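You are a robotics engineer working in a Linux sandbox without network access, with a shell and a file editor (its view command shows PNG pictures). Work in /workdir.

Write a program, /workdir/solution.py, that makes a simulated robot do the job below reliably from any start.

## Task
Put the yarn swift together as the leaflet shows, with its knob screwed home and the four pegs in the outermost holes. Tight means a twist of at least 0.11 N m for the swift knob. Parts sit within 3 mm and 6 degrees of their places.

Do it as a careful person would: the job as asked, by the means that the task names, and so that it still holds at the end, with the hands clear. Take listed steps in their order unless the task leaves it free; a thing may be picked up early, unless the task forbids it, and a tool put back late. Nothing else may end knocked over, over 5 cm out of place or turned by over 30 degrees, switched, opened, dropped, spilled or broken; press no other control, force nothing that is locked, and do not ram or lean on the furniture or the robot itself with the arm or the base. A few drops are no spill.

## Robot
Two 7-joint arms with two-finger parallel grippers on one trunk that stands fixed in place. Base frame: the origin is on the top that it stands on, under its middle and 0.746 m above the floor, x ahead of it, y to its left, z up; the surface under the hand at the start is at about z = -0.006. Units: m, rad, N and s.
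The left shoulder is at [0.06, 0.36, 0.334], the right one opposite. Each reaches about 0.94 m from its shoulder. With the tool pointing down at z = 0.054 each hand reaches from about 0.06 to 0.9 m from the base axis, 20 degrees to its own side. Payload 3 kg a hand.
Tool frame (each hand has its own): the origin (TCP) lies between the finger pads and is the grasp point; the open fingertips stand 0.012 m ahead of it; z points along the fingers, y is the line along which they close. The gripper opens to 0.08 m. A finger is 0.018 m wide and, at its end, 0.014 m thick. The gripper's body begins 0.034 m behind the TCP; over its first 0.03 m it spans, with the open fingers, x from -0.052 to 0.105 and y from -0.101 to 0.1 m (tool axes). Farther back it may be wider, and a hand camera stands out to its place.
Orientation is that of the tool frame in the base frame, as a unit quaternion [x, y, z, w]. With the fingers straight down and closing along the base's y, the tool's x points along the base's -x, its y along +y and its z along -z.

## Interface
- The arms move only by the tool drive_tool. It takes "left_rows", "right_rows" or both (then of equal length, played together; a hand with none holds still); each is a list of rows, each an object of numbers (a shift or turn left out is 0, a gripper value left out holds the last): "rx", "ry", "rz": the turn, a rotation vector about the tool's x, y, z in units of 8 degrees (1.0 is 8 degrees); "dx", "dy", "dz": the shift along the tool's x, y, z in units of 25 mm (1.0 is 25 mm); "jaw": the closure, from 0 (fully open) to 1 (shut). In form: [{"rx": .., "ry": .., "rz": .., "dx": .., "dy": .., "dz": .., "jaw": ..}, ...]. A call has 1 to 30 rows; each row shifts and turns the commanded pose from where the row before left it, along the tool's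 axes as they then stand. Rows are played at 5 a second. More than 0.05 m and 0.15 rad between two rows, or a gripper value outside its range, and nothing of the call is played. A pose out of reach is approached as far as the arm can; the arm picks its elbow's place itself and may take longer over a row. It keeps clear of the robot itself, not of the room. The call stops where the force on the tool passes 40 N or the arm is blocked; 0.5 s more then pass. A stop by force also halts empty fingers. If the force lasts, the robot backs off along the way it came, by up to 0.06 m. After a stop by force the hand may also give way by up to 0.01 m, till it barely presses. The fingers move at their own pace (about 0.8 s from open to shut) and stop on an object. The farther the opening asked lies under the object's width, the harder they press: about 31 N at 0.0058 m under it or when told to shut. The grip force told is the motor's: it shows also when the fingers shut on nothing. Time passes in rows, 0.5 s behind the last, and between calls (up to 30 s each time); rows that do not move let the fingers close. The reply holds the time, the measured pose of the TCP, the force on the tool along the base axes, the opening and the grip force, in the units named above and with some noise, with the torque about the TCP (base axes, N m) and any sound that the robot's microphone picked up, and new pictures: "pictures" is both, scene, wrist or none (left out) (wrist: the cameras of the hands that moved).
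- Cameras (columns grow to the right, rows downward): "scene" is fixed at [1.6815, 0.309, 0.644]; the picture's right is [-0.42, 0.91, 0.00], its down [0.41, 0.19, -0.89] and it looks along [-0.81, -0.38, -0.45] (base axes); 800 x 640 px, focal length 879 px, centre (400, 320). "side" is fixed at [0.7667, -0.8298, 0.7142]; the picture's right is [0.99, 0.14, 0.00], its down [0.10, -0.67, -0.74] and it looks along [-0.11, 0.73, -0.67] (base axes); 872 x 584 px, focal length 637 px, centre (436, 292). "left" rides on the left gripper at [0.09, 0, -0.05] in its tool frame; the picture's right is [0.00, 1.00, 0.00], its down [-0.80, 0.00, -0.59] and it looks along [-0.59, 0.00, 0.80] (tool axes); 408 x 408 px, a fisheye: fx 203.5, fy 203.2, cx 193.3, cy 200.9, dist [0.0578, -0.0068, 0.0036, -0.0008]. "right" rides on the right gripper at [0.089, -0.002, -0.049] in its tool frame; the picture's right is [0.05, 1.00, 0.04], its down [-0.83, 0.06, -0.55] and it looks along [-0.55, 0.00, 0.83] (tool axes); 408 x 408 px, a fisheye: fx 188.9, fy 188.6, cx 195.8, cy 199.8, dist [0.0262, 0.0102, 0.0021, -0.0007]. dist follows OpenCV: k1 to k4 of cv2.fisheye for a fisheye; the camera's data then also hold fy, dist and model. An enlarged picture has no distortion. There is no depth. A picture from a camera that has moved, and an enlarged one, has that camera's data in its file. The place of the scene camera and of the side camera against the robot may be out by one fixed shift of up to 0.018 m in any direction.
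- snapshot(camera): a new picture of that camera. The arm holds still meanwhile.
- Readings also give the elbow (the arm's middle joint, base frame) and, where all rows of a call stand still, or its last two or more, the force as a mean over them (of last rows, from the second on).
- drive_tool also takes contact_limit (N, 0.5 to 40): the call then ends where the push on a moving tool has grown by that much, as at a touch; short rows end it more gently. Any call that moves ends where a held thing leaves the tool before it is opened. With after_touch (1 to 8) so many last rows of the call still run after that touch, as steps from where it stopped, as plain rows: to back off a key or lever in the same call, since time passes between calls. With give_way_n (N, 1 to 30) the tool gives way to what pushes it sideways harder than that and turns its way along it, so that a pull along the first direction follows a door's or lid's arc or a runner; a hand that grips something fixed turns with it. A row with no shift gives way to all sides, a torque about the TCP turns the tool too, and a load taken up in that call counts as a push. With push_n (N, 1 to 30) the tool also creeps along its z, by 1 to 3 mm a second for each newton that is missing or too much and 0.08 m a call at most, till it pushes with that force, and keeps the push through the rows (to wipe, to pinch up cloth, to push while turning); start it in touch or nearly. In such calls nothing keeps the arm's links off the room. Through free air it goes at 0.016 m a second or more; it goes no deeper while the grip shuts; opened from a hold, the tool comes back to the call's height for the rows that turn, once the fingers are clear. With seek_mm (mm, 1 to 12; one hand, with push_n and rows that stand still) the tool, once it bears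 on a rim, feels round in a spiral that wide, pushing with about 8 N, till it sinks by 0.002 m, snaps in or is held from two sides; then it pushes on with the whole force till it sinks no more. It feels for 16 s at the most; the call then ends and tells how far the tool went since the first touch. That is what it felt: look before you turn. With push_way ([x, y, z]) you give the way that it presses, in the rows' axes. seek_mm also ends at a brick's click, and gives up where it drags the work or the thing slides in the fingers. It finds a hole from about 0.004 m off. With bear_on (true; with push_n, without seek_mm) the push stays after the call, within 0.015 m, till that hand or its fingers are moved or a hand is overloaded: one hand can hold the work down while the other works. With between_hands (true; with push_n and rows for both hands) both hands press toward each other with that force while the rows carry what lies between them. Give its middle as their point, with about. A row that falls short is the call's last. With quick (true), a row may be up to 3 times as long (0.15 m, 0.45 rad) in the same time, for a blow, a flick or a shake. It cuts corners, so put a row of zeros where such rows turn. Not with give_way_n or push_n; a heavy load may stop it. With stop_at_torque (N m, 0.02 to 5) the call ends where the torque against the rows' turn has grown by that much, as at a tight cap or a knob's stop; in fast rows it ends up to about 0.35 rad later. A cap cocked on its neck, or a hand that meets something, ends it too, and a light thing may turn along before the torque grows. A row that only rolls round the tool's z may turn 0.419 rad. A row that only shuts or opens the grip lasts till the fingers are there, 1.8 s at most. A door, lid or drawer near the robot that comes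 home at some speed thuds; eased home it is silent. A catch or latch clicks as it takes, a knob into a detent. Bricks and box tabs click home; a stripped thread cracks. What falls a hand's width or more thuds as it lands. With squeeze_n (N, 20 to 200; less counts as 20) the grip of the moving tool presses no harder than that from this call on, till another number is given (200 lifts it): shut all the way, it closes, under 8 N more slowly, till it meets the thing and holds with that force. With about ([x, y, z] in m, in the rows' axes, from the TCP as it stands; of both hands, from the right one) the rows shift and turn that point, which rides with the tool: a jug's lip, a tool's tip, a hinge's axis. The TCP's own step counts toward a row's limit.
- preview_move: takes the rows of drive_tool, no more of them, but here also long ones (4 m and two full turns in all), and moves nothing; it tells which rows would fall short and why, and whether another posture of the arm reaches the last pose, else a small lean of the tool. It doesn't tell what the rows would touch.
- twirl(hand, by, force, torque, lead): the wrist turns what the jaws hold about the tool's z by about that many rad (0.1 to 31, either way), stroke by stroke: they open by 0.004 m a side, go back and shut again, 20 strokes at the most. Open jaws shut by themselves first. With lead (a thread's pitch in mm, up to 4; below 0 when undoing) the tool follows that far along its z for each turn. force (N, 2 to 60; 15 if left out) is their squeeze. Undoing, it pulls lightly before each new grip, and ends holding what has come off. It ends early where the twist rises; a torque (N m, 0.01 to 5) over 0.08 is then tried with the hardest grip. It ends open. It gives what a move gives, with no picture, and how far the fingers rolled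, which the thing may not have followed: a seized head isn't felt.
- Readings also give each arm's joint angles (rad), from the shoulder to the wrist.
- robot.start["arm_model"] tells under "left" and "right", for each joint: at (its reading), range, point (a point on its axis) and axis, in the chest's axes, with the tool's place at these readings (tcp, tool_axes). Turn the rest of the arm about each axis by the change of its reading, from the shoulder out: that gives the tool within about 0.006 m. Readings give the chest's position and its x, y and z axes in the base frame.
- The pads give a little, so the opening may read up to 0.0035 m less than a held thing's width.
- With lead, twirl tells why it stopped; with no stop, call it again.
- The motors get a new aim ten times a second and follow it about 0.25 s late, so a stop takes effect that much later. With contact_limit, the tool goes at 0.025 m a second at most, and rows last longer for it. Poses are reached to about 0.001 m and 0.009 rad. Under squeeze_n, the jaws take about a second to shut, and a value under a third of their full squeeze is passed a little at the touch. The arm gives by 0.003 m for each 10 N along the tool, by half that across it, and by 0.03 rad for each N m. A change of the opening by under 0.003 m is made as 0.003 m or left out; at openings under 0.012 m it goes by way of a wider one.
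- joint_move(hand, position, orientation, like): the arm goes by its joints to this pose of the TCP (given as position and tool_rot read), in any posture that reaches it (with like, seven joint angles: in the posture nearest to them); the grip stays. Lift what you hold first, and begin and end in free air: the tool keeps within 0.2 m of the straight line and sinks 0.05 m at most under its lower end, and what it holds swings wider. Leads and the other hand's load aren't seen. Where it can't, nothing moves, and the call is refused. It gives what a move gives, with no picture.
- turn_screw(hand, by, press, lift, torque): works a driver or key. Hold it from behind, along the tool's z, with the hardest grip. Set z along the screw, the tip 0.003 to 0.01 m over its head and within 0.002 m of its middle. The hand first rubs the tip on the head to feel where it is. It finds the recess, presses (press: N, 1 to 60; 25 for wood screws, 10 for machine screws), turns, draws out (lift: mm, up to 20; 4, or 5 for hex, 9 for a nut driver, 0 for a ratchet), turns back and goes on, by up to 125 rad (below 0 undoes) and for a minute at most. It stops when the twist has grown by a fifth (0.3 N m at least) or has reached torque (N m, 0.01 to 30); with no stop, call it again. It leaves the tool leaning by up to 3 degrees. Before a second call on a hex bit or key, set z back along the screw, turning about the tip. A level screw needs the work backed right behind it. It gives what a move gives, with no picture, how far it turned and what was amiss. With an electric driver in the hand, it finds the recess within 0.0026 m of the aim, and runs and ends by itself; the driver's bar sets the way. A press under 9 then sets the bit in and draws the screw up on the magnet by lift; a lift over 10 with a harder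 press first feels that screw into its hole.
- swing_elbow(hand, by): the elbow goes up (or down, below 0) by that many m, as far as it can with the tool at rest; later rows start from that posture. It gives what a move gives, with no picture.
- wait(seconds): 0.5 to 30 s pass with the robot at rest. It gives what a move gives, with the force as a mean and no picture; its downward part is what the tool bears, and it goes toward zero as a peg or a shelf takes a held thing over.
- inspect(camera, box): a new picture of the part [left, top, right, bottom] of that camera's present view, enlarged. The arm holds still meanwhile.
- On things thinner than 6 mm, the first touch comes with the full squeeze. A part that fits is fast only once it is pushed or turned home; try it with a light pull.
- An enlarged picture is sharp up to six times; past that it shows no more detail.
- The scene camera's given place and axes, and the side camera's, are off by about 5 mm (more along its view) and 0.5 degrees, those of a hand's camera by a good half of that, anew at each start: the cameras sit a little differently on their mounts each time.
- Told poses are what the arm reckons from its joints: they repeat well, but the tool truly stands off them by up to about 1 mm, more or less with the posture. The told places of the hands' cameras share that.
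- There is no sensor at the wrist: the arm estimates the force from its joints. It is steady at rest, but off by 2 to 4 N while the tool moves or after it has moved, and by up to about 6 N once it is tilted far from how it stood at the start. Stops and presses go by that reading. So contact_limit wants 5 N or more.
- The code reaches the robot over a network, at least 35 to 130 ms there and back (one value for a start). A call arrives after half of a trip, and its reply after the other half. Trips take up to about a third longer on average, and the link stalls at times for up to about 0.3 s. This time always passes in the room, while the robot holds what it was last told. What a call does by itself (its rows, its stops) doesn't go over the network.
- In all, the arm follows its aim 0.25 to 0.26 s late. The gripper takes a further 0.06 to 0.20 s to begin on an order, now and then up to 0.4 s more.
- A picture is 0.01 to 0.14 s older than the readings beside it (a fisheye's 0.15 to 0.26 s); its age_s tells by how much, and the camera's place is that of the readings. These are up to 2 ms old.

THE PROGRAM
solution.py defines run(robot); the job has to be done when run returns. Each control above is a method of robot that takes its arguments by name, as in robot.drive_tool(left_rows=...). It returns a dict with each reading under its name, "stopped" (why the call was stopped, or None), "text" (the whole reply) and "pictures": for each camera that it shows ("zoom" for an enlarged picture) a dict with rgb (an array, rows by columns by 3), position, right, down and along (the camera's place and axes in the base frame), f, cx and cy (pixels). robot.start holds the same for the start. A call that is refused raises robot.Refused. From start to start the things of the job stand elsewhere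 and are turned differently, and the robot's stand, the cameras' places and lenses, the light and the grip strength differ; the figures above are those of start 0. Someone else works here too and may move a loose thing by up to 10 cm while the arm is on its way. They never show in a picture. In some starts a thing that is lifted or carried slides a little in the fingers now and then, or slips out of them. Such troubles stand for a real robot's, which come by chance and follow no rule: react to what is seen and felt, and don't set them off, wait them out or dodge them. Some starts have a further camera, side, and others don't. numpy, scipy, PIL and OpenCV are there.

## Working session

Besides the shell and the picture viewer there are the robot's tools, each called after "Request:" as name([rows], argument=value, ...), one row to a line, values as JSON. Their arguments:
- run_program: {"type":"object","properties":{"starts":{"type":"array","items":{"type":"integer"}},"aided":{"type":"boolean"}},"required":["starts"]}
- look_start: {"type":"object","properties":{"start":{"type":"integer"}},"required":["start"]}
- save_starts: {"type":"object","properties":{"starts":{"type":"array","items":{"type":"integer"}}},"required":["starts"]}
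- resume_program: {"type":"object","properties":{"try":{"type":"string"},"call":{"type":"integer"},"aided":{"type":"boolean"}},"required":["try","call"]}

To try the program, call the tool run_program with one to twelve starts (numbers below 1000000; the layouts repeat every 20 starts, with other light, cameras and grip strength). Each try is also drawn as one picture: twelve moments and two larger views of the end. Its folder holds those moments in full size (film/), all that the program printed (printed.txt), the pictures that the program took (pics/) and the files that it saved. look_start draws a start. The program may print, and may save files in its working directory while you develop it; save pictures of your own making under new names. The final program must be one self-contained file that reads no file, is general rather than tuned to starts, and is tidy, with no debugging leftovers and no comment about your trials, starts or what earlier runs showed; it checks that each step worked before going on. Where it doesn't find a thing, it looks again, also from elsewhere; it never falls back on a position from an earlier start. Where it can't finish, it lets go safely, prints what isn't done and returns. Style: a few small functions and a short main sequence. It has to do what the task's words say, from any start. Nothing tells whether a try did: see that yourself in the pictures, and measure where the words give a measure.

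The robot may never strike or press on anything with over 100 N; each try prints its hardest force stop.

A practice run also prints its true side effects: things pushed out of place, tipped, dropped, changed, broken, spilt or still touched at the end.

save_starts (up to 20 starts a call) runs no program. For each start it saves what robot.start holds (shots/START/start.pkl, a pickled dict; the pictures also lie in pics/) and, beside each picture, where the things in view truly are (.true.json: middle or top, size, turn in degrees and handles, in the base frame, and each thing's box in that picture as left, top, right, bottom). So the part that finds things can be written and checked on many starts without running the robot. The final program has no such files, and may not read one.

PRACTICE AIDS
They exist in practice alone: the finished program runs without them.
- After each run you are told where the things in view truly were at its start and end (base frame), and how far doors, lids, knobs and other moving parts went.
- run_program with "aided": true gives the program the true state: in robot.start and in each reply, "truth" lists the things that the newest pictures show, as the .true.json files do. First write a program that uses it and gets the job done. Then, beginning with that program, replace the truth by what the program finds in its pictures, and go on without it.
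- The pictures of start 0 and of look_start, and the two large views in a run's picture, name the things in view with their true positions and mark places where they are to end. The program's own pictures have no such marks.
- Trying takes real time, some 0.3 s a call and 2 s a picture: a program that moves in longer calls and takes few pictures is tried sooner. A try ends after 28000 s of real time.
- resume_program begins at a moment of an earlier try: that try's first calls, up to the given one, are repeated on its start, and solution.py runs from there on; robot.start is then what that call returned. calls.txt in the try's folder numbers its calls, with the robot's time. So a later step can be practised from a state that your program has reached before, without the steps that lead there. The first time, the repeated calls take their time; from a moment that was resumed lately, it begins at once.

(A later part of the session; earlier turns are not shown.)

```bash
cd /workdir && grep . runs/012_start16/printed.txt | head -150
```

```text
  t2.0 drive right True [ 454. -308.  400.] d [-0.3  0.6  0.4] r [0. 0. 0.] F [-1.1  0.6 -0.9] gap 80.0  
  t4.9 drive left True [587.  88. 400.] d [0.  0.3 0.3] r [ 0.   -0.11  0.  ] F [-1.8  0.  -0.3] gap 80.0  
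  t8.2 jump right [ 370. -540.  380.] yaw -0 lean 0 gap 80.0 dq 0.00
  t11.7 jump left [ 604. -167.  178.] yaw -131 lean 0 gap 80.0 dq 0.04
  t15.7 jump left [ 658. -163.  178.] yaw -41 lean 0 gap 80.0 dq 0.01
  t19.7 jump left [ 654. -109.  178.] yaw 49 lean 0 gap 80.0 dq 0.02
cal 0.9323843416370107 d [-0.05  0.14 -0.01] r [-0.08  0.13  0.05] spindle foot [ 629.9 -138.3    0.9] tilt [-0.   0.1] yaw 53.8 0.9547618280856524
  t25.0 jump left [370. 540. 380.] yaw -0 lean 0 gap 80.0 dq 0.01
  t28.5 jump right [ 644. -174.  178.] yaw -69 lean 0 gap 80.0 dq 0.01
  t32.5 jump right [ 665. -124.  178.] yaw 21 lean 0 gap 80.0 dq 0.03
  t36.6 jump right [ 616. -103.  178.] yaw 111 lean 0 gap 80.0 dq 0.01
cal 0.8724523339907956 d [-0.04 -0.29 -0.  ] r [-0.08 -0.12 -0.11] spindle foot [ 628.9 -138.5    0.7] tilt [0.1 0.1] yaw 53.8 0.9539896551116208
== cross foot 2.697530268590566 right [-67.   0.  18.] 0.4
  t40.6 jump right [ 466. -277.  170.] yaw 97 lean 15 gap 80.0 dq 0.05
  t41.8 jump right [ 466. -277.   90.] yaw 97 lean 15 gap 80.0 dq 0.02
  #0 measure True 0.97 cross foot [ 457.9 -211.4    0.6] tilt [0.  0.1] yaw 97.2 d [-0.08 -0.43 -0.97] r [-0.08  0.05  0.2 ]
  t44.3 gap 47.3 -> 47.0 grip 0.1 F [-0.6  0.6 -0.9] 
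  t45.1 drive right True [ 466. -278.   69.] d [-0.35  0.44 -0.18] r [ 0.13 -0.07 -0.18] F [-0.2 -0.4 -0.1] gap 47.0  
  t47.6 drive right True [ 466. -278.   19.] d [ 0.3  -0.15  0.42] r [ 0.21  0.01 -0.17] F [ 0.3 -0.4 -0.6] gap 47.0  
  t49.1 gap 0.0 -> 34.2 grip 26.8 F [ 0.3 -0.6 -0.6] 
  t50.9 drive right True [ 466. -278.   89.] d [-0.2   0.05  0.22] r [ 0.05  0.   -0.17] F [-0.6  0.8 -0.8] gap 34.2  
  t52.5 jump right [ 466. -278.  220.] yaw 97 lean 15 gap 34.2 dq 0.03
  t57.6 jump right [ 549. -135.  220.] yaw -36 lean 15 gap 34.2 dq 0.03
  t58.6 jump right [ 549. -135.  139.] yaw -36 lean 15 gap 34.2 dq 0.01
  #1 measure True 0.97 cross foot [ 602.8 -175.4  120.8] tilt [ 0.3 -0. ] yaw -36.1 d [ 0.4  -0.27 -0.3 ] r [-0.02  0.42  0.13]
  #2 measure True 0.94 spindle foot [ 629.4 -139.     0.7] tilt [0.1 0.1] yaw 53.8 d [ 0.57 -0.55 -0.  ] r [-0. -0. -0.]
  t61.3 drive right True [575. -99. 124.] d [ 0.19 -0.17 -0.26] r [ 0.11  0.11 -0.04] F [ 0.8 -1.7 -2.1] gap 34.2  
  t62.7 drive right True [575. -99. 108.] d [-0.01  0.43 -0.46] r [ 0.11  0.11 -0.04] F [ 2.3 -0.2 -1.3] gap 34.2  
  #3 measure True 0.96 cross foot [ 630.  -138.7   89.1] tilt [-0.  -0.3] yaw -36.2 d [ 0.58 -0.14 -0.3 ] r [ 0.2  -0.2   0.04]
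   off d [ 0.51  0.29 -0.74] r [ 0.31 -0.09  0.  ]
  t65.7 drive right True [575. -99.  96.] d [-0.07  0.17 -0.08] r [-0.1  -0.09 -0.  ] F [-1.1 -0.4 -3. ] gap 34.2  
  #4 measure True 0.92 cross foot [ 630.  -139.    77.4] tilt [-0.1  0. ] yaw -36.3 d [ 0.45 -0.   -0.39] r [ 0.13 -0.04 -0.04]
   off d [ 0.51  0.03 -0.42] r [ 0.03 -0.13 -0.04]
  t71.8 drive right True [575. -99.  45.] d [ 0.04 -0.68  0.19] r [ 0.05 -0.12 -0.05] F [2.9 0.4 0.1] gap 34.2  
  #5 measure True 0.92 cross foot [ 629.8 -139.8   27.9] tilt [ 0. -0.] yaw -36.3 d [ 0.21 -0.03 -0.19] r [ 0.05  0.07 -0.05]
   off d [ 0.35 -0.75  0.37] r [ 0.1  -0.05 -0.11]
  t75.4 drive right False [575. -99.  19.] d [ 0.15 -0.92 10.95] r [ 0.09 -0.14 -0.11] F [-0.2  1.5  0.3] gap 34.2 stopped in row 8 (right hand): the force on the tool changed by as much as was asked; the commanded pose now lies on the row's line, as far along as the tool got 
  #6 measure True 0.81 cross foot [ 629.9 -140.2   12.5] tilt [-0.2  0.2] yaw -36.4 d [ 0.34 -0.14  0.29] r [-0.28 -0.17 -0.01]
   off d [ 0.46 -1.15 11.31] r [-0.19 -0.31 -0.12]
  t77.8 gap 46.2 -> 46.4 grip 0.1 F [-0.5  0.3 -0.4] 
  t79.9 drive right True [ 576. -100.  150.] d [0.7  0.4  0.45] r [-0.04  0.25 -0.02] F [ 1.8 -0.4  0.4] gap 46.4  
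  #7 measure True 0.96 cross foot [ 629.3 -139.9   12.3] tilt [0.5 0.1] yaw -36.4 d [-0.63  0.24 -0.18] r [0.17 0.72 0.01]
   end d [-0.18 -0.91 11.63] r [-0.01  0.4  -0.11]
Traceback (most recent call last):
  File "solution.py", line 1158, in run
    print('==',k.name,plan.cost,plan.hand.side,(plan.grip[:3,3]/MM).round(),round(_time.time()-t,1))
                                ^^^^^^^^^^^^^^
AttributeError: 'NoneType' object has no attribute 'side'
{'name': 'cross foot', 'centre': [0.63, -0.14, 0.024], 'yaw': -36.0, 'tilt': 0, 'foot_top_z': [0.012, 0.037]}
{'name': 'turned spacer', 'centre': [0.42, -0.449, 0.021], 'yaw': -137.0, 'tilt': 0, 'foot_top_z': [0.002, 0.04]}
{'name': 'swift arm', 'centre': [0.66, -0.298, 0.01], 'yaw': -148.0, 'tilt': 0, 'foot_top_z': [0.002, 0.019]}
{'name': 'swift arm', 'centre': [0.845, -0.06, 0.01], 'yaw': 49.0, 'tilt': 180, 'foot_top_z': [0.002, 0.019]}
{'name': 'nylon ring', 'centre': [0.428, -0.366, 0.006], 'yaw': -58.0, 'tilt': 0, 'foot_top_z': [0.002, 0.009]}
{'name': 'skein peg', 'centre': [0.68, 0.06, 0.05], 'yaw': 140.0, 'tilt': 0, 'foot_top_z': [0.004, 0.097]}
{'name': 'skein peg', 'centre': [0.684, 0.104, 0.048], 'yaw': -96.0, 'tilt': 0, 'foot_top_z': [0.002, 0.095]}
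{'name': 'skein peg', 'centre': [0.731, 0.129, 0.05], 'yaw': 50.0, 'tilt': 0, 'foot_top_z': [0.004, 0.097]}
{'name': 'skein peg', 'centre': [0.756, 0.164, 0.05], 'yaw': 54.0, 'tilt': 0, 'foot_top_z': [0.004, 0.097]}
{'name': 'swift knob', 'centre': [0.816, -0.16, 0.013], 'yaw': 131.0, 'tilt': 0, 'foot_top_z': [0.002, 0.024]}
{'name': 'spindle foot', 'centre': [0.63, -0.139, 0.05], 'yaw': 54.0, 'tilt': 0, 'foot_top_z': [0.002, 0.098]}
{'name': 'green project board', 'centre': [0.656, -0.158, 0.007], 'yaw': 54.0, 'tilt': 0, 'foot_top_z': [-0.006, 0.019]}
{'name': 'yarn swift leaflet', 'centre': [0.306, 0.004, 0.127], 'yaw': 56.0, 'tilt': 0, 'foot_top_z': [-0.006, 0.259]}
{'name': 'teal t-shirt', 'centre': [0.428, 0.48, 0.022]}
```

```bash
cd /workdir && wc -l src/*.py && cat src/10_geometry.py src/20_parts.py src/30_vision.py
```

```text
  218 src/10_geometry.py
   88 src/20_parts.py
  163 src/30_vision.py
  168 src/40_hand.py
  123 src/50_bench.py
  126 src/60_search.py
   56 src/65_look.py
   66 src/70_plan.py
   61 src/80_moves.py
 1069 total
"""Assemble the yarn swift: feet, spacer, arms, ring, knob and four pegs.

Every part is found by fitting its edges to pictures of the hand cameras, is measured
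again in the fingers, is lowered into place by touch and is then checked by sight.
"""
import itertools
from collections import namedtuple

import cv2
import numpy as np
from numpy.linalg import inv, norm
from scipy import fft, ndimage
from scipy.spatial import KDTree
from scipy.spatial.transform import Rotation

MM = 0.001
DEG = np.pi / 180
X, Y, Z = np.eye(3)
RANDOM = np.random.default_rng(0)


# ---------------------------------------------------------------- poses (4 x 4 matrices)

def shift(vector):
    pose = np.eye(4)
    pose[:3, 3] = vector
    return pose


def turn(rotvec):
    pose = np.eye(4)
    pose[:3, :3] = cv2.Rodrigues(np.asarray(rotvec, float))[0]
    return pose


def turn_about(point, rotvec):
    return shift(point) @ turn(rotvec) @ shift(-np.asarray(point))


def rotvec_of(pose):
    return Rotation.from_matrix(pose[:3, :3]).as_rotvec()


def apply(pose, points):
    return np.asarray(points) @ pose[:3, :3].T + pose[:3, 3]


def unit(vectors):
    return vectors / (norm(vectors, axis=-1, keepdims=True) + 1e-12)


def swing(start, end):
    """The shortest rotation vector that takes one direction to another."""
    axis = np.cross(start, end)
    return unit(axis) * np.arctan2(norm(axis), np.dot(start, end))


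def heading(vector):
    return np.arctan2(vector[1], vector[0])


def wrap(angle, period=2 * np.pi):
    return (angle + period / 2) % period - period / 2


# ---------------------------------------------------------------- shapes

def edge_rows(points, tangents, faces_a, faces_b, sharp):
    """Edge samples: point, tangent, the normals of both faces and whether it is a crease."""
    columns = [np.broadcast_to(c, points.shape) for c in (points, tangents, faces_a, faces_b)]
    return np.column_stack(columns + [np.full(len(points), sharp)])


def line_edges(start, end, facing, count):
    points = np.linspace(start, end, count)
    return edge_rows(points, unit(points[1] - points[0]), facing, facing, True)


def box_edges(low, high):
    corners, axes = np.array([low, high], float), np.eye(3)
    for along, i, j in itertools.product(range(3), (0, 1), (0, 1)):
        a, b = (along + 1) % 3, (along + 2) % 3
        length = high[along] - low[along]
        count = int(1.7 * np.sqrt(length)) + 1
        steps = low[along] + length * (np.arange(count) + 0.5) / count
        points = np.outer(steps, axes[along]) + corners[i, a] * axes[a] + corners[j, b] * axes[b]
        yield edge_rows(points, axes[along], (2 * i - 1) * axes[a], (2 * j - 1) * axes[b], True)


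def spokes(count, phase=0.0):
    angles = 2 * np.pi * (np.arange(count) + phase) / count
    return np.outer(np.cos(angles), X) + np.outer(np.sin(angles), Y)


def hole_edges(x, z, radius, facing):
    out = spokes(20)
    return edge_rows(x * X + z * Z + radius * out, np.cross(Z, out), facing * Z, facing * Z, True)


def turned_edges(profile, sides, crease):
    """Edges of a body turned about z; the profile lists (radius, height) from below."""
    corner, facet = spokes(sides, -0.5), spokes(sides)
    flat = np.cos(np.pi / sides)
    below = np.broadcast_to(-Z, facet.shape)
    for (r, z), (r_next, z_next) in zip(profile, [*profile[1:], (0, profile[-1][1])]):
        above = unit((z_next - z) * facet + (r - r_next) * flat * Z)
        rim, rim_next = r * corner + z * Z, r_next * corner + z_next * Z
        sharp = above[0] @ below[0] < np.cos(crease)
        for share in (np.arange(48 // sides) + 0.5) / (48 // sides):
            points = rim + share * (np.roll(rim, -1, 0) - rim)
            yield edge_rows(points, np.cross(Z, facet), below, above, sharp)
        count = int(np.ceil(2.3 * np.sqrt(z_next - z)))
        for share in (np.arange(count) + 0.5) / max(count, 1):
            points = rim + share * (rim_next - rim)
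            yield edge_rows(points, unit(rim_next - rim), np.roll(above, 1, 0), above, False)
        below = above


def box_distance(points, boxes):
    """Distance from each point to the nearest of the boxes."""
    beyond = np.maximum(boxes[:, None, 0] - points, points - boxes[:, None, 1]).clip(0)
    return np.sqrt(np.einsum("bpk,bpk->bp", beyond, beyond).min(0, initial=np.inf))


def box_lattice(low, high, spacing):
    """Points all through a box, at most that far apart."""
    steps = [np.linspace(a, b, int((b - a) / spacing) + 2) for a, b in zip(low, high)]
    return np.stack(np.meshgrid(*steps), -1).reshape(-1, 3)


class Solid:
    """Boxes (low and high corner) and a turned profile, in mm."""

    def __init__(self, boxes=(), profile=()):
        self.boxes, self.profile = np.reshape(boxes, (-1, 2, 3)), np.reshape(profile, (-1, 2))

    def hides(self, points, eye, margin):
        """Whether the solid, grown by the margin, lies between each point and the eye."""
        rays = unit(eye - points) + 1e-9
        hidden = np.zeros(len(points), bool)

        def crossing(low, high):
            a, b = (low - margin - points) / rays, (high + margin - points) / rays
            return (np.minimum(a, b).max(1).clip(0),
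                    np.minimum(np.maximum(a, b).min(1), norm(eye - points, axis=1)))

        for box in self.boxes:
            hidden |= np.less(*crossing(*box))
        if len(self.profile):
            radii, heights = self.profile.T
            side = radii.max() * (X + Y)
            near, far = crossing(heights[0] * Z - side, heights[-1] * Z + side)
            met = near < far
            depths = np.linspace(near[met], far[met], 24)[..., None]
            x, y, z = np.moveaxis(points[met] + depths * rays[met], -1, 0)
            hidden[met] |= (np.hypot(x, y) < np.interp(z, heights, radii) + margin).any(0)
        return hidden


class Shape(Solid):
    """A solid with the edges that it shows, the mouths of its holes among them."""

    def __init__(self, boxes=(), profile=(), holes=(), lines=(), sides=48, crease=40 * DEG):
        super().__init__(boxes, [(r * np.cos(np.pi / sides), z) for r, z in profile])
        rows = [edge for box in boxes for edge in box_edges(*box)] + list(lines)
        rows += turned_edges(profile, sides, crease) if profile else []
        rows = np.vstack(rows)
        for side in (0.2, -0.2):
            beside = rows[:, :3] + side * (rows[:, 6:9] - rows[:, 9:12])
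            rows = rows[box_distance(beside, self.boxes) > 0]
        rows = np.vstack([rows] + [hole_edges(*hole) for hole in holes])
        self.points, self.tangents, self.faces_a, self.faces_b = np.hsplit(rows[:, :12], 4)
        self.sharp = rows[:, 12] > 0
        self.bounds = np.array([self.points.min(0), self.points.max(0)])
        self.size = norm(self.bounds[1] - self.bounds[0])
        thinned = self.points[np.unique(self.points // 5, axis=0, return_index=True)[1]]
        self.cloud = np.vstack([thinned] + [box_lattice(*box, self.size / 28) for box in boxes])


class Part:
    """A thing of some kind and size at a pose in the base frame."""

    def __init__(self, kind, pose, scale=1.0):
        self.kind, self.shape, self.pose, self.scale = kind, kind.shape, pose, scale

    def at(self, pose):
        return Part(self.kind, pose, self.scale)

    def point(self, local):
        return apply(self.pose, np.asarray(local) * self.scale * MM)

    def local(self, points):
        return (points - self.pose[:3, 3]) @ self.axes / (self.scale * MM)

    @property
    def axes(self):
        return self.pose[:3, :3]

    @property
    def centre(self):
        return self.point(self.shape.bounds.mean(0))

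    @property
    def cloud(self):
        return self.point(self.shape.cloud)

    def hides(self, points, eye, margin):
        return self.shape.hides(self.local(points), self.local(eye), margin)

    def outline(self, eye, others=()):
        """Indices of the edge samples that show as lines when seen from the eye."""
        shape = self.shape
        rays = unit(self.local(eye) - shape.points)
        a, b = (rays * shape.faces_a).sum(1), (rays * shape.faces_b).sum(1)
        seen = np.flatnonzero(np.where(shape.sharp, np.maximum(a, b) > 0.1, a * b < 0))
        for part, margin in [(self, -0.15)] + [(other, 0.3) for other in others]:
            seen = seen[~part.hides(self.point(shape.points[seen]), eye, margin)]
        return seen


# ---------------------------------------------------------------- the kit (mm at full size)

# period: the turn about z that leaves it alike (0: round); marks: (x, z, radius) of the
# spots that are enlarged to measure it; width and grips: the width between the fingers and
# the (x, z, cost) of grasp points; seat: its height in the swift; entry: how far above its
# seat it meets the spindle or hole.
Kind = namedtuple("Kind", "name shape period marks width grips seat entry",
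                  defaults=(2 * np.pi, (), 0, (), 0, 0))
BEVEL = 0.08
SPINDLE_TOP = 101.4
OUTER_HOLE = 150


def lapped_bar(length, width, height, notch_up):
    """The three boxes of a bar with a half lap in its middle."""
    end, side, top, lap = length / 2 - BEVEL, width / 2 - BEVEL, height - BEVEL, width / 2 + 0.65
    low, high = (0, height / 2 - 0.25) if notch_up else (height / 2 + 0.25, top)
    return [((-end, -side, 0), (-lap, side, top)), ((lap, -side, 0), (end, side, top)),
            ((-lap, -side, low), (lap, side, high))]


def swift_arm(name, notch_up):
    holes = [(x, z, 4.8, facing) for x in (-OUTER_HOLE, -110, 110, OUTER_HOLE)
             for z, facing in ((18, 1), (0, -1))]
    holes += [(0, 8.8, 4.8, 1), (0, 0, 4.8, -1)] if notch_up else [(0, 18, 4.8, 1), (0, 9.2, 4.8, -1)]
    grips = [(side * x, 15.5, (x / 80) ** 2) for x in (32, 50, 70, 90, 130) for side in (-1, 1)]
    return Kind(name, Shape(lapped_bar(330, 30, 18, notch_up), holes=holes), np.pi,
                [(0, 12, 36), (-125, 12, 48), (125, 12, 48)], 30, grips,
                64, SPINDLE_TOP - (64 if notch_up else 73))


FOOT = Kind("spindle foot",
            Shape(lapped_bar(220, 36, 24, True), [(4, 12), (4, SPINDLE_TOP - 1.8), (3, SPINDLE_TOP)]),
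            np.pi, [(0, 96, 16), (0, 20, 100)])
CROSS = Kind("cross foot",
             Shape(lapped_bar(220, 36, 24, False), holes=[(0, 24, 4.75, 1), (0, 12.2, 4.75, -1)]),
             np.pi, [(0, 18, 38), (-95, 18, 38), (95, 18, 38)], 36,
             [(side * x, 19, (x / 80) ** 2) for x in (64, 70, 85) for side in (-1, 1)],
             0, SPINDLE_TOP - 12)
SPACER = Kind("spacer",
              Shape(profile=[(20, 0), (20, 10), (15, 14), (15, 26), (20, 30), (20, 40)],
                    holes=[(0, 40, 4.5, 1), (0, 0, 4.5, -1)]),
              0, [(0, 22, 32)], 40, [(0, 43, 0), (0, 35, 1)], 24, SPINDLE_TOP - 24)
LOWER_ARM = swift_arm("lower arm", True)
UPPER_ARM = swift_arm("upper arm", False)
RING = Kind("ring", Shape(profile=[(16, 0), (16, 8)], holes=[(0, 8, 4.5, 1), (0, 0, 4.5, -1)]),
            0, [(0, 4, 24)], 32, [(0, 14.5, 0), (0, 16, 1.5)], 82, SPINDLE_TOP - 82)
KNOB = Kind("knob",
            Shape(profile=[(12, 0), (12, 4), (17, 7), (17, 16), (16, 20), (3, 22.5)],
                  holes=[(0, 0, 4.2, -1)], sides=12, crease=12 * DEG),
            30 * DEG, [(0, 12, 27)], 33, [(0, 18, 0)], 90, SPINDLE_TOP - 90)
PEG = Kind("peg",
           Shape(profile=[(3, 0), (4.4, 2.4), (4.4, 16), (8, 16), (8, 20), (7, 24), (7, 82),
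                          (9, 87), (9, 93), (5, 98)]),
           0, [(0, 52, 56), (0, 14, 22)], 14, [(0, 71, 0), (0, 60, 0.5), (0, 76, 0.7)], 66, 16)
RACK = Kind("peg rack", Shape([((-92.5, -15, 0), (92.5, 15, 18))]), np.pi)
BOARD = Kind("board", Shape([((-400, -160, -8), (400, 160, 0))]))
LEAFLET = Kind("leaflet", Shape([((-210, 0, 3), (210, 3, 302))]))
LEAFLET_LEAN = 30 * DEG


# ---------------------------------------------------------------- the hand (mm, tool frame)

CAMERA_BOXES = [((68, -25, -95), (120, 25, -36)), ((30, -12, -115), (90, 12, -62))]


def hand_boxes(gap):
    """The hand without its camera, with the fingers that far apart."""
    y = gap / MM / 2
    finger = np.array([((-9, y, -7), (9, y + 14, 12)), ((-11, y + 4, -22), (11, y + 21, -7)),
                       ((-11, y + 10, -36), (11, y + 27, -22))])
    body = [((-25, -101, -60), (25, 101, -35)), ((-32, -104, -115), (32, 104, -60)),
            ((-52, -18, -88), (-25, 18, -42)), ((-70, -50, -150), (50, 85, -115)),
            ((-50, -50, -290), (50, 50, -150))]
    return np.concatenate([finger, np.sort(finger * [1, -1, 1], axis=1), body])


def pad_edges():
    """The edges of the black pads of the open fingers, as their camera sees them."""
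    near_top, near_end, far_top = np.array([(9, 49.4, -5.2), (9, 49.4, 10.05), (-8.6, 48, -5.2)])
    lines = [(near_top, near_end)] + [(c, c - 7 * Y) for c in (near_top, near_end, far_top)]
    for (start, end), mirror in itertools.product(lines, ([1, 1, 1], [1, -1, 1])):
        yield line_edges(start * mirror, end * mirror, X, 14)[2:-2]


PADS = Kind("finger pads", Shape(lines=pad_edges()))


# ---------------------------------------------------------------- pictures and edge fitting

def camera_pose(picture):
    pose = shift(picture["position"])
    axes = np.column_stack([picture["right"], picture["down"], picture["along"]])
    pose[:3, :3] = Rotation.from_matrix(axes).as_matrix()
    return pose


def project(picture, camera, points):
    """Pixels of points in a picture taken from that pose, and which of them lie in it."""
    x, y, z = np.moveaxis((points - camera[:3, 3]) @ camera[:3, :3], -1, 0)
    if picture.get("model") == "fisheye":
        radius = np.hypot(x, y) + 1e-9
        angle = np.arctan2(radius, z)
        gain = angle * np.polyval([*picture["dist"][::-1], 1], angle ** 2) / radius
        ahead = angle < 0.98
    else:
        gain, ahead = 1 / np.maximum(z, 1e-3), z > 0.01
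    u = picture["f"] * gain * x + picture["cx"]
    v = picture.get("fy", picture["f"]) * gain * y + picture["cy"]
    rows, columns = picture["rgb"].shape[:2]
    inside = ahead & (u > 3) & (u < columns - 4) & (v > 3) & (v < rows - 4)
    return np.stack([u, v], -1), inside


class View:
    """A picture, the tool pose and camera mount that it was taken with, and what hid the view."""

    def __init__(self, picture, tool, mount, blockers=()):
        self.picture, self.tool, self.mount, self.blockers = picture, tool, mount, list(blockers)
        self.camera = tool @ mount
        self.image = cv2.GaussianBlur(picture["rgb"].astype(np.float32), (0, 0), 0.7)

    def colours(self, grid, camera=None):
        """The colours at a two-dimensional array of points, and which are in the picture."""
        pixels, inside = project(self.picture, self.camera if camera is None else camera, grid)
        return cv2.remap(self.image, pixels.astype(np.float32), None, cv2.INTER_LINEAR,
                         borderMode=cv2.BORDER_REPLICATE), inside


Edges = namedtuple("Edges", "points across pixel offsets strengths")
Fit = namedtuple("Fit", "part support correction")


def find_edges(part, view, camera, others, span):
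    """Search the picture across each visible edge sample; offsets are in m at the part."""
    eye = camera[:3, 3]
    seen = part.outline(eye, [*others, *view.blockers])
    seen = seen[project(view.picture, camera, part.point(part.shape.points[seen]))[1]]
    if len(seen) < 6:
        return None
    points = part.point(part.shape.points[seen])
    rays = unit(points - eye)
    across = unit(np.cross(rays, part.shape.tangents[seen] @ part.axes.T))
    ends = project(view.picture, camera, np.stack([points, points + MM * across]))[0]
    pixel = MM / norm(ends[1] - ends[0], axis=1, keepdims=True)
    step = np.maximum(span / 20, 0.6 * pixel)
    offsets = step * np.arange(-22, 23)
    line = points[:, None] + offsets[..., None] * across[:, None]
    aside = (np.cross(across, rays) * np.maximum(2 * pixel, step))[:, None]
    left, middle, right = (view.colours(line + side * aside, camera)[0] for side in (-1, 0, 1))
    colour = (left + middle + right) / 3
    change = norm(colour[:, 2:] - colour[:, :-2], axis=2)
    before, here, after = change[:, :-2], change[:, 1:-1], change[:, 2:]
    peak = (here > before) & (here >= after)
    between = peak * 0.5 * (before - after) / np.minimum(before + after - 2 * here, -1e-6)
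    slant = norm(left - right, axis=2)[:, 2:-2]
    contrast = (here - 0.5 * slant).clip(0) / (norm(colour[:, 2:-2], axis=2) + 40)
    strengths = peak * contrast ** 2 / (contrast ** 2 + 0.03 ** 2)
    best = np.argsort(-strengths, axis=1)[:, :5]
    return Edges(points, across, pixel, np.take_along_axis(offsets[:, 2:-2] + between * step, best, 1),
                 np.take_along_axis(strengths, best, 1))


def best_of_scatter(score, spread, rounds=5, count=200):
    """Maximise a score of many trials at once by sampling ever closer round the best."""
    best = np.zeros(len(spread))
    for _ in range(rounds):
        trials = np.vstack([best, best + spread * RANDOM.normal(size=(count, len(spread)))])
        elite = trials[np.argsort(-score(trials))[:count // 12]]
        best, spread = elite[0], 0.8 * elite.std(0)
    return best


def rough_step(slopes, edges, spread, width):
    """The change of pose that lays most edge samples on edges, by a wide search."""
    def score(trials):
        moves = (slopes @ trials.T).astype(np.float32)
        miss = (edges.offsets.T[..., None].astype(np.float32) - moves) / np.float32(width)
        return (edges.strengths.T[..., None].astype(np.float32) / (1 + miss * miss)).max(0).sum(0)

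    return best_of_scatter(score, spread)


def fine_step(slopes, edges, state, slack, step, span):
    """Weighted least squares onto the nearest edges, held back by the slack."""
    for share in (0.3, 0.25, 0.2, 0.15, 0.15):
        width = np.maximum(share * span, edges.pixel)
        miss = (edges.offsets - (slopes @ step)[:, None]) / width
        pulls = edges.strengths * np.exp(-0.5 * miss ** 2)
        total = pulls.sum(1) + 1e-9
        weights = 0.2 * total / (total + 0.3) / width[:, 0] ** 2
        step = np.linalg.solve((slopes.T * weights) @ slopes + np.diag(slack ** -2),
                               slopes.T @ (weights * (pulls * edges.offsets).sum(1) / total)
                               - state / slack ** 2)
    return step


def fit(part, views, others=(), shifts=4 * MM, turns=6 * DEG, stretch=0.0, mount=(0, 0)):
    """Fit a part's edges to pictures; its support is the share of them that were found.

    The part may shift, turn and stretch, and the camera's mount shift and turn, by about the
    amounts given. Each posture of the arm is allowed a small error of its own.
    """
    views = [view for view in views if project(view.picture, view.camera, part.cloud)[1].any()]
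    if not views:
        return Fit(part, 0.0, np.eye(4))
    postures = np.unique([next(i for i, other in enumerate(views)
                               if abs(other.tool - view.tool).max() < 0.004) for view in views],
                         return_inverse=True)[1]
    slack = 1e-9 + np.r_[shifts * np.ones(3), turns * np.array([1, 1, part.kind.period > 0]), stretch,
                         np.repeat(mount, 3), np.full(3 * postures.max() + 3, 0.3 * MM * (postures.max() > 0))]
    state, span = np.zeros(len(slack)), 2.5 * max(np.max(shifts), mount[0])
    while True:
        pose = shift(state[:3]) @ turn_about(part.centre, part.axes @ state[3:6]) @ part.pose
        moved = Part(part.kind, pose, part.scale * (1 + state[6]))
        correction = shift(state[7:10]) @ turn(state[10:13])
        slopes, found = [], []
        for view, posture in zip(views, postures):
            camera = shift(state[13:].reshape(-1, 3)[posture]) @ view.tool @ correction @ view.mount
            edges = find_edges(moved, view, camera, others, span)
            if edges:
                found.append(edges)
                slopes.append(edge_slopes(moved, view, edges, np.eye(postures.max() + 1)[posture]))
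        if not found:
            return Fit(part, 0.0, np.eye(4))
        slopes, edges = np.vstack(slopes), Edges(*map(np.vstack, zip(*found)))
        if span < max(0.5 * MM, 2 * np.median(edges.pixel)):
            met = (abs(edges.offsets) < 0.9 * edges.pixel + 0.15 * MM) & (edges.strengths > 0.2)
            return Fit(moved, met.any(1).sum() / (len(met) + 5), correction)
        step = np.zeros(len(slack))
        if span > 3 * MM:
            spread = np.minimum(slack, 0.25 * span / (slopes.std(0) + 1e-9))
            some = slice(None, None, len(slopes) // 250 + 1)
            step = rough_step(slopes[some], Edges(*(e[some] for e in edges)), spread, span / 6)
        state = state + fine_step(slopes, edges, state, slack, step, span)
        span *= 0.6


def best_fit(fits):
    return max(fits, key=lambda found: found.support)


def edge_slopes(part, view, edges, posture):
    """How far each edge sample moves across itself for a change of each unknown of a fit."""
    points, across, axes = edges.points, edges.across, view.tool[:3, :3]
    return np.column_stack([across, np.cross(points - part.centre, across) @ part.axes,
                            ((points - part.pose[:3, 3]) * across).sum(1), -across @ axes,
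                            -np.cross(points - view.tool[:3, 3], across) @ axes,
                            -np.kron(posture, across)])
```

```bash
cd /workdir && cat src/40_hand.py src/50_bench.py
```

```text
# ---------------------------------------------------------------- the arms

class Trouble(Exception):
    """A step did not go as planned."""


POINT_DOWN = turn(np.pi * Y)
OPEN = 0.08


class Kinematics:
    """One arm's joints, from the model that the robot tells."""

    def __init__(self, model, chest):
        self.zero, self.limits = np.array(model["at"]), np.array(model["range"])
        self.points, self.axes = np.add(model["point"], chest), unit(np.array(model["axis"]))
        self.tool = shift(np.add(model["tcp"], chest))
        self.tool[:3, :3] = Rotation.from_matrix(np.transpose(model["tool_axes"])).as_matrix()

    def forward(self, joints):
        """The tool's pose and every joint's point and axis."""
        pose, points, axes = np.eye(4), [], []
        for point, axis, angle in zip(self.points, self.axes, joints - self.zero):
            points.append(apply(pose, point))
            axes.append(pose[:3, :3] @ axis)
            pose = pose @ turn_about(point, axis * angle)
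        return pose @ self.tool, np.array(points), np.array(axes)

    def to_wrist(self, tool):
        return tool[:3, 3] - 0.207 * tool[:3, 2] - self.points[0]

    def may_reach(self, goal):
        return norm(self.to_wrist(goal)) < 0.81

    def solve(self, goal):
        """Joint angles with the elbow up and well inside all limits, or None."""
        if not self.may_reach(goal):
            return None
        joints = np.array([heading(self.to_wrist(goal)) * self.axes[0, 2], 0.4, 0, 1.8, 0, 0.95, 0])
        twist = rotvec_of(inv(self.forward(joints)[0]) @ goal)[2]
        joints[6] = twist * (self.axes[6] @ self.tool[:3, 2])
        for _ in range(14):
            pose, points, axes = self.forward(joints)
            miss = np.r_[goal[:3, 3] - pose[:3, 3], rotvec_of(goal @ inv(pose))]
            if norm(miss) < 1e-4:
                middle = self.limits[6].mean()
                joints[6] = middle + wrap(joints[6] - middle)
                return joints if self.room(joints) > 0 else None
            slopes = np.c_[np.cross(axes, pose[:3, 3] - points), axes].T
            slopes[:, 2] = 0
            step = slopes.T @ np.linalg.solve(slopes @ slopes.T + 1e-5 * np.eye(6), miss)
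            joints = joints + step * min(1, 0.5 / abs(step).max())
        return None

    def room(self, joints):
        """How far the arm is from a joint limit, a straight elbow or a straight wrist."""
        to_limit = np.minimum(joints - self.limits[:, 0], self.limits[:, 1] - joints).min()
        return min(to_limit - 0.04, joints[3] - 0.62, joints[5] - 0.1)


class Hand:
    """One arm with its gripper and camera."""

    def __init__(self, robot, side):
        self.robot, self.side, self.reply = robot, side, robot.start
        self.arm = Kinematics(robot.start["arm_model"][side], robot.start["chest position"])
        self.shoulder = self.arm.points[0]
        self.lens = robot.start["pictures"][side]
        self.mount = inv(self.tool) @ camera_pose(self.lens)
        self.told_mount = self.mount
        self.aim = self.tool
        self.load = self.grip = None

    def reading(self, name):
        return np.array(self.reply[f"{self.side}_{name}"])

    @property
    def tool(self):
        pose = shift(self.reading("position"))
        pose[:3, :3] = Rotation.from_quat(self.reading("tool_rot")).as_matrix()
        return pose

    @property
    def gap(self):
        return float(self.reading("finger_gap"))

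    def play(self, rows, **options):
        self.reply = self.robot.drive_tool(**{self.side + "_rows": rows}, **options)
        if self.reply["stopped"]:
            self.aim = self.tool
        return not self.reply["stopped"]

    def drive(self, goal, speed=0.12, **options):
        """Go straight to a pose; False if the move was stopped on the way."""
        way = goal[:3, 3] - self.aim[:3, 3]
        twist = rotvec_of(inv(self.aim) @ goal)
        count = int(max(norm(way) * 5 / speed, norm(twist) / 0.1)) + 1
        rows = []
        for index in range(count):
            axes = (self.aim @ turn(twist * index / count))[:3, :3]
            values = np.r_[way @ axes / 0.025, twist / (8 * DEG)] / count
            rows.append(dict(zip(("dx", "dy", "dz", "rx", "ry", "rz"), values.tolist())))
        if not all(self.play(rows[i:i + 30], **options) for i in range(0, count, 30)):
            return False
        arrived = norm(self.tool[:3, 3] - goal[:3, 3]) < 5 * MM
        self.aim = goal if arrived else self.tool
        return arrived

    def jump(self, goal):
        """Go to a pose by the joints."""
        joints = self.arm.solve(goal)
        if joints is None:
            raise Trouble(f"the {self.side} hand does not reach there")
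        try:
            self.reply = self.robot.joint_move(
                hand=self.side, position=goal[:3, 3].tolist(), like=joints.tolist(),
                orientation=Rotation.from_matrix(goal[:3, :3]).as_quat().tolist())
        except self.robot.Refused as refusal:
            raise Trouble(f"a move was refused: {refusal}") from None
        self.aim = self.tool if self.reply["stopped"] else goal
        if self.reply["stopped"]:
            raise Trouble(f"a move was stopped: {self.reply['stopped']}")

    def set_gap(self, gap):
        self.play([{"jaw": float(np.clip(1 - gap / OPEN, 0, 1))}])

    def rest(self):
        """Stand still for long enough that the next picture shows the arm at rest."""
        self.reply = self.robot.wait(seconds=0.5)
        if self.load:
            self.load.pose = self.tool @ inv(self.grip)

    def sees(self, point):
        return bool(project(self.lens, self.tool @ self.mount, point)[1])

    def look(self, point=None, radius=None):
        """A picture enlarged round a point, or the whole picture."""
        if point is None:
            picture = self.robot.snapshot(camera=self.side)["pictures"][self.side]
        else:
            camera = self.tool @ self.mount
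            size = self.lens["rgb"].shape[0]
            middle = project(self.lens, camera, point)[0].clip(10, size - 10)
            half = max(size / 12, self.lens["f"] * np.arctan2(radius, norm(point - camera[:3, 3])))
            box = np.r_[middle - half, middle + half].clip(0, size)
            picture = self.robot.inspect(camera=self.side, box=box.tolist())["pictures"]["zoom"]
        tool = camera_pose(picture) @ inv(self.told_mount)
        return View(picture, tool, self.mount, [Part(Kind("hand", Solid(hand_boxes(self.gap))), tool)])

    def look_at(self, part, margin=0.0):
        """Enlarged pictures of the first two of a part's marks that are in view."""
        marks = [(part.point([x, 0, z]), radius * MM + margin) for x, z, radius in part.kind.marks]
        in_view = [mark for mark in marks if self.sees(mark[0])] or marks
        return [self.look(*mark) for mark in in_view[:2]]

    def calibrate_on_pads(self):
        """Correct the camera's told place by where it sees the open fingers."""
        views = [self.look(apply(self.tool, side * 0.046 * Y), 0.026) for side in (-1, 1)]
        fits = []
        for offset in itertools.product((-4 * MM, 0, 4 * MM), repeat=3):
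            mount = shift(offset) @ self.told_mount
            found = fit(Part(PADS, views[0].tool), [View(v.picture, v.tool, mount) for v in views],
                        shifts=0, turns=0, mount=(2.5 * MM, 0.1 * DEG))
            fits.append((found.support, found.correction @ mount))
        support, self.mount = max(fits, key=lambda pair: pair[0])
        return support > 0.65


# ---------------------------------------------------------------- the bench and the ways over it

CORNERS = np.array(list(itertools.product((0, 1), repeat=3)))


class Obstacles:
    """Things that the hands and their loads have to keep clear of."""

    def __init__(self, board, things):
        self.board = board
        self.cloud = np.vstack([board.pose[:3, 3] - Z] + [thing.cloud for thing in things])
        self.tree = KDTree(self.cloud)

    def floor(self, points):
        """The height of the board or of the table under each point."""
        beside = (abs(self.board.local(points)[..., :2]) > BOARD.shape.bounds[1, :2] + 3).any(-1)
        return self.board.pose[2, 3] + beside * BOARD.shape.bounds[0, 2] * self.board.scale * MM

    def room(self, pose, boxes):
        """How far boxes (mm) at a pose are from all things; zero if they reach the floor."""
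        corners = apply(pose, MM * (boxes[:, :1] + CORNERS * (boxes[:, 1:] - boxes[:, :1])))
        if (corners[..., 2] < self.floor(corners) + 0.8 * MM).any():
            return 0.0
        points = apply(inv(pose), self.cloud) / MM
        near = ((points > boxes.min((0, 1)) - 60) & (points < boxes.max((0, 1)) + 60)).all(1)
        return box_distance(points[near], boxes).min(initial=60) * MM

    def hand_room(self, tool, gap):
        return self.room(tool, np.concatenate([hand_boxes(gap), CAMERA_BOXES]))

    def part_room(self, part):
        return self.room(part.pose, part.shape.bounds[None] * part.scale)

    def arm_room(self, arm, joints):
        points = arm.forward(joints)[1]
        links = np.linspace(points[1:-1], points[2:], 8).reshape(-1, 3)
        return self.tree.query(links)[0].min() - 0.075


class Bench:
    """Both hands, and what is known of the things in front of them."""

    def __init__(self, robot):
        self.robot = robot
        self.hands = [Hand(robot, side) for side in ("right", "left")]
        self.board = Part(BOARD, np.eye(4))
        self.things, self.swift = [], []

    def others(self, *parts):
        return [thing for thing in self.things if thing not in parts]

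    def obstacles(self, *ignored):
        return Obstacles(self.board, self.others(*ignored))

    def nearest_hand(self, point):
        return min(self.hands, key=lambda hand: norm(point - hand.shoulder))

    def travel(self, hand, goal):
        """Bring a hand and its load to a pose, after the other hand has made way."""
        for other in self.hands:
            if other is not hand:
                self.park(other)
        self.fly(hand, goal)

    def park(self, hand):
        aside = hand.shoulder * [1, 1.5, 0] + [0.31, 0, 0.38]
        if norm(hand.aim[:3, 3] - aside) > 0.02:
            self.fly(hand, shift(aside) @ POINT_DOWN)

    def fly(self, hand, goal):
        """Go to a pose by the lowest of several ways that is clear."""
        obstacles = self.obstacles(hand.load)
        for height in (0, 0.17, 0.22, 0.27, 0.33, 0.39, 0.45):
            stops = [raised(hand, pose, height) for pose in (hand.aim, goal) if pose[2, 3] < height - 0.02]
            if way_is_clear(hand, stops + [goal], obstacles):
                for stop in stops + [goal]:
                    hand.jump(stop)
                return
        raise Trouble(f"there is no clear way for the {hand.side} hand")


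def raised(hand, pose, height):
    """The pose lifted to a height and drawn in until it is within reach."""
    pose = shift((height - pose[2, 3]) * Z) @ pose
    inward = unit((hand.shoulder - pose[:3, 3]) * [1, 1, 0])
    drawn_in = (shift(inward * 0.02 * step) @ pose for step in range(10))
    return next((stop for stop in drawn_in if hand.arm.solve(stop) is not None), pose)


def way_is_clear(hand, stops, obstacles):
    """Whether arm, hand and load keep their distance while the joints go through the stops."""
    def room(joints):
        tool = hand.arm.forward(joints)[0]
        load = [obstacles.part_room(hand.load.at(tool @ inv(hand.grip)))] if hand.load else []
        return min(obstacles.hand_room(tool, hand.gap), obstacles.arm_room(hand.arm, joints), *load)

    postures = [hand.reading("joint angles")] + [hand.arm.solve(stop) for stop in stops]
    if any(joints is None for joints in postures):
        return False
    for start, end in zip(postures, postures[1:]):
        rooms = np.array([room(joints) for joints in
                          np.linspace(start, end, int(abs(end - start).max() / 0.05) + 4)])
        growth = 3 * MM * np.arange(len(rooms))
        needed = np.minimum(0.7 * rooms[0] + growth, 0.7 * rooms[-1] + growth[::-1])
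        if (rooms < np.minimum(needed, 35 * MM)).any():
            return False
    return True


def go_to_view(bench, hand, point, height, spin=0.0):
    """Bring a hand that high over a point, with its camera looking down at it on a slant."""
    facing = shift(point + height * Z) @ turn((heading(point - hand.shoulder) + spin) * Z)
    wanted = facing @ shift((0.07 - 0.4 * height) * X) @ POINT_DOWN
    outward = unit((point - hand.shoulder) * [1, 1, 0])
    obstacles = bench.obstacles()
    for offset in sorted(np.arange(-0.3, 0.2, 0.02), key=abs):
        tool = shift(offset * outward) @ wanted
        if hand.arm.solve(tool) is not None and obstacles.hand_room(tool, OPEN) > 0.025:
            bench.travel(hand, tool)
            return hand.rest()
    raise Trouble(f"the {hand.side} camera cannot get there")
```

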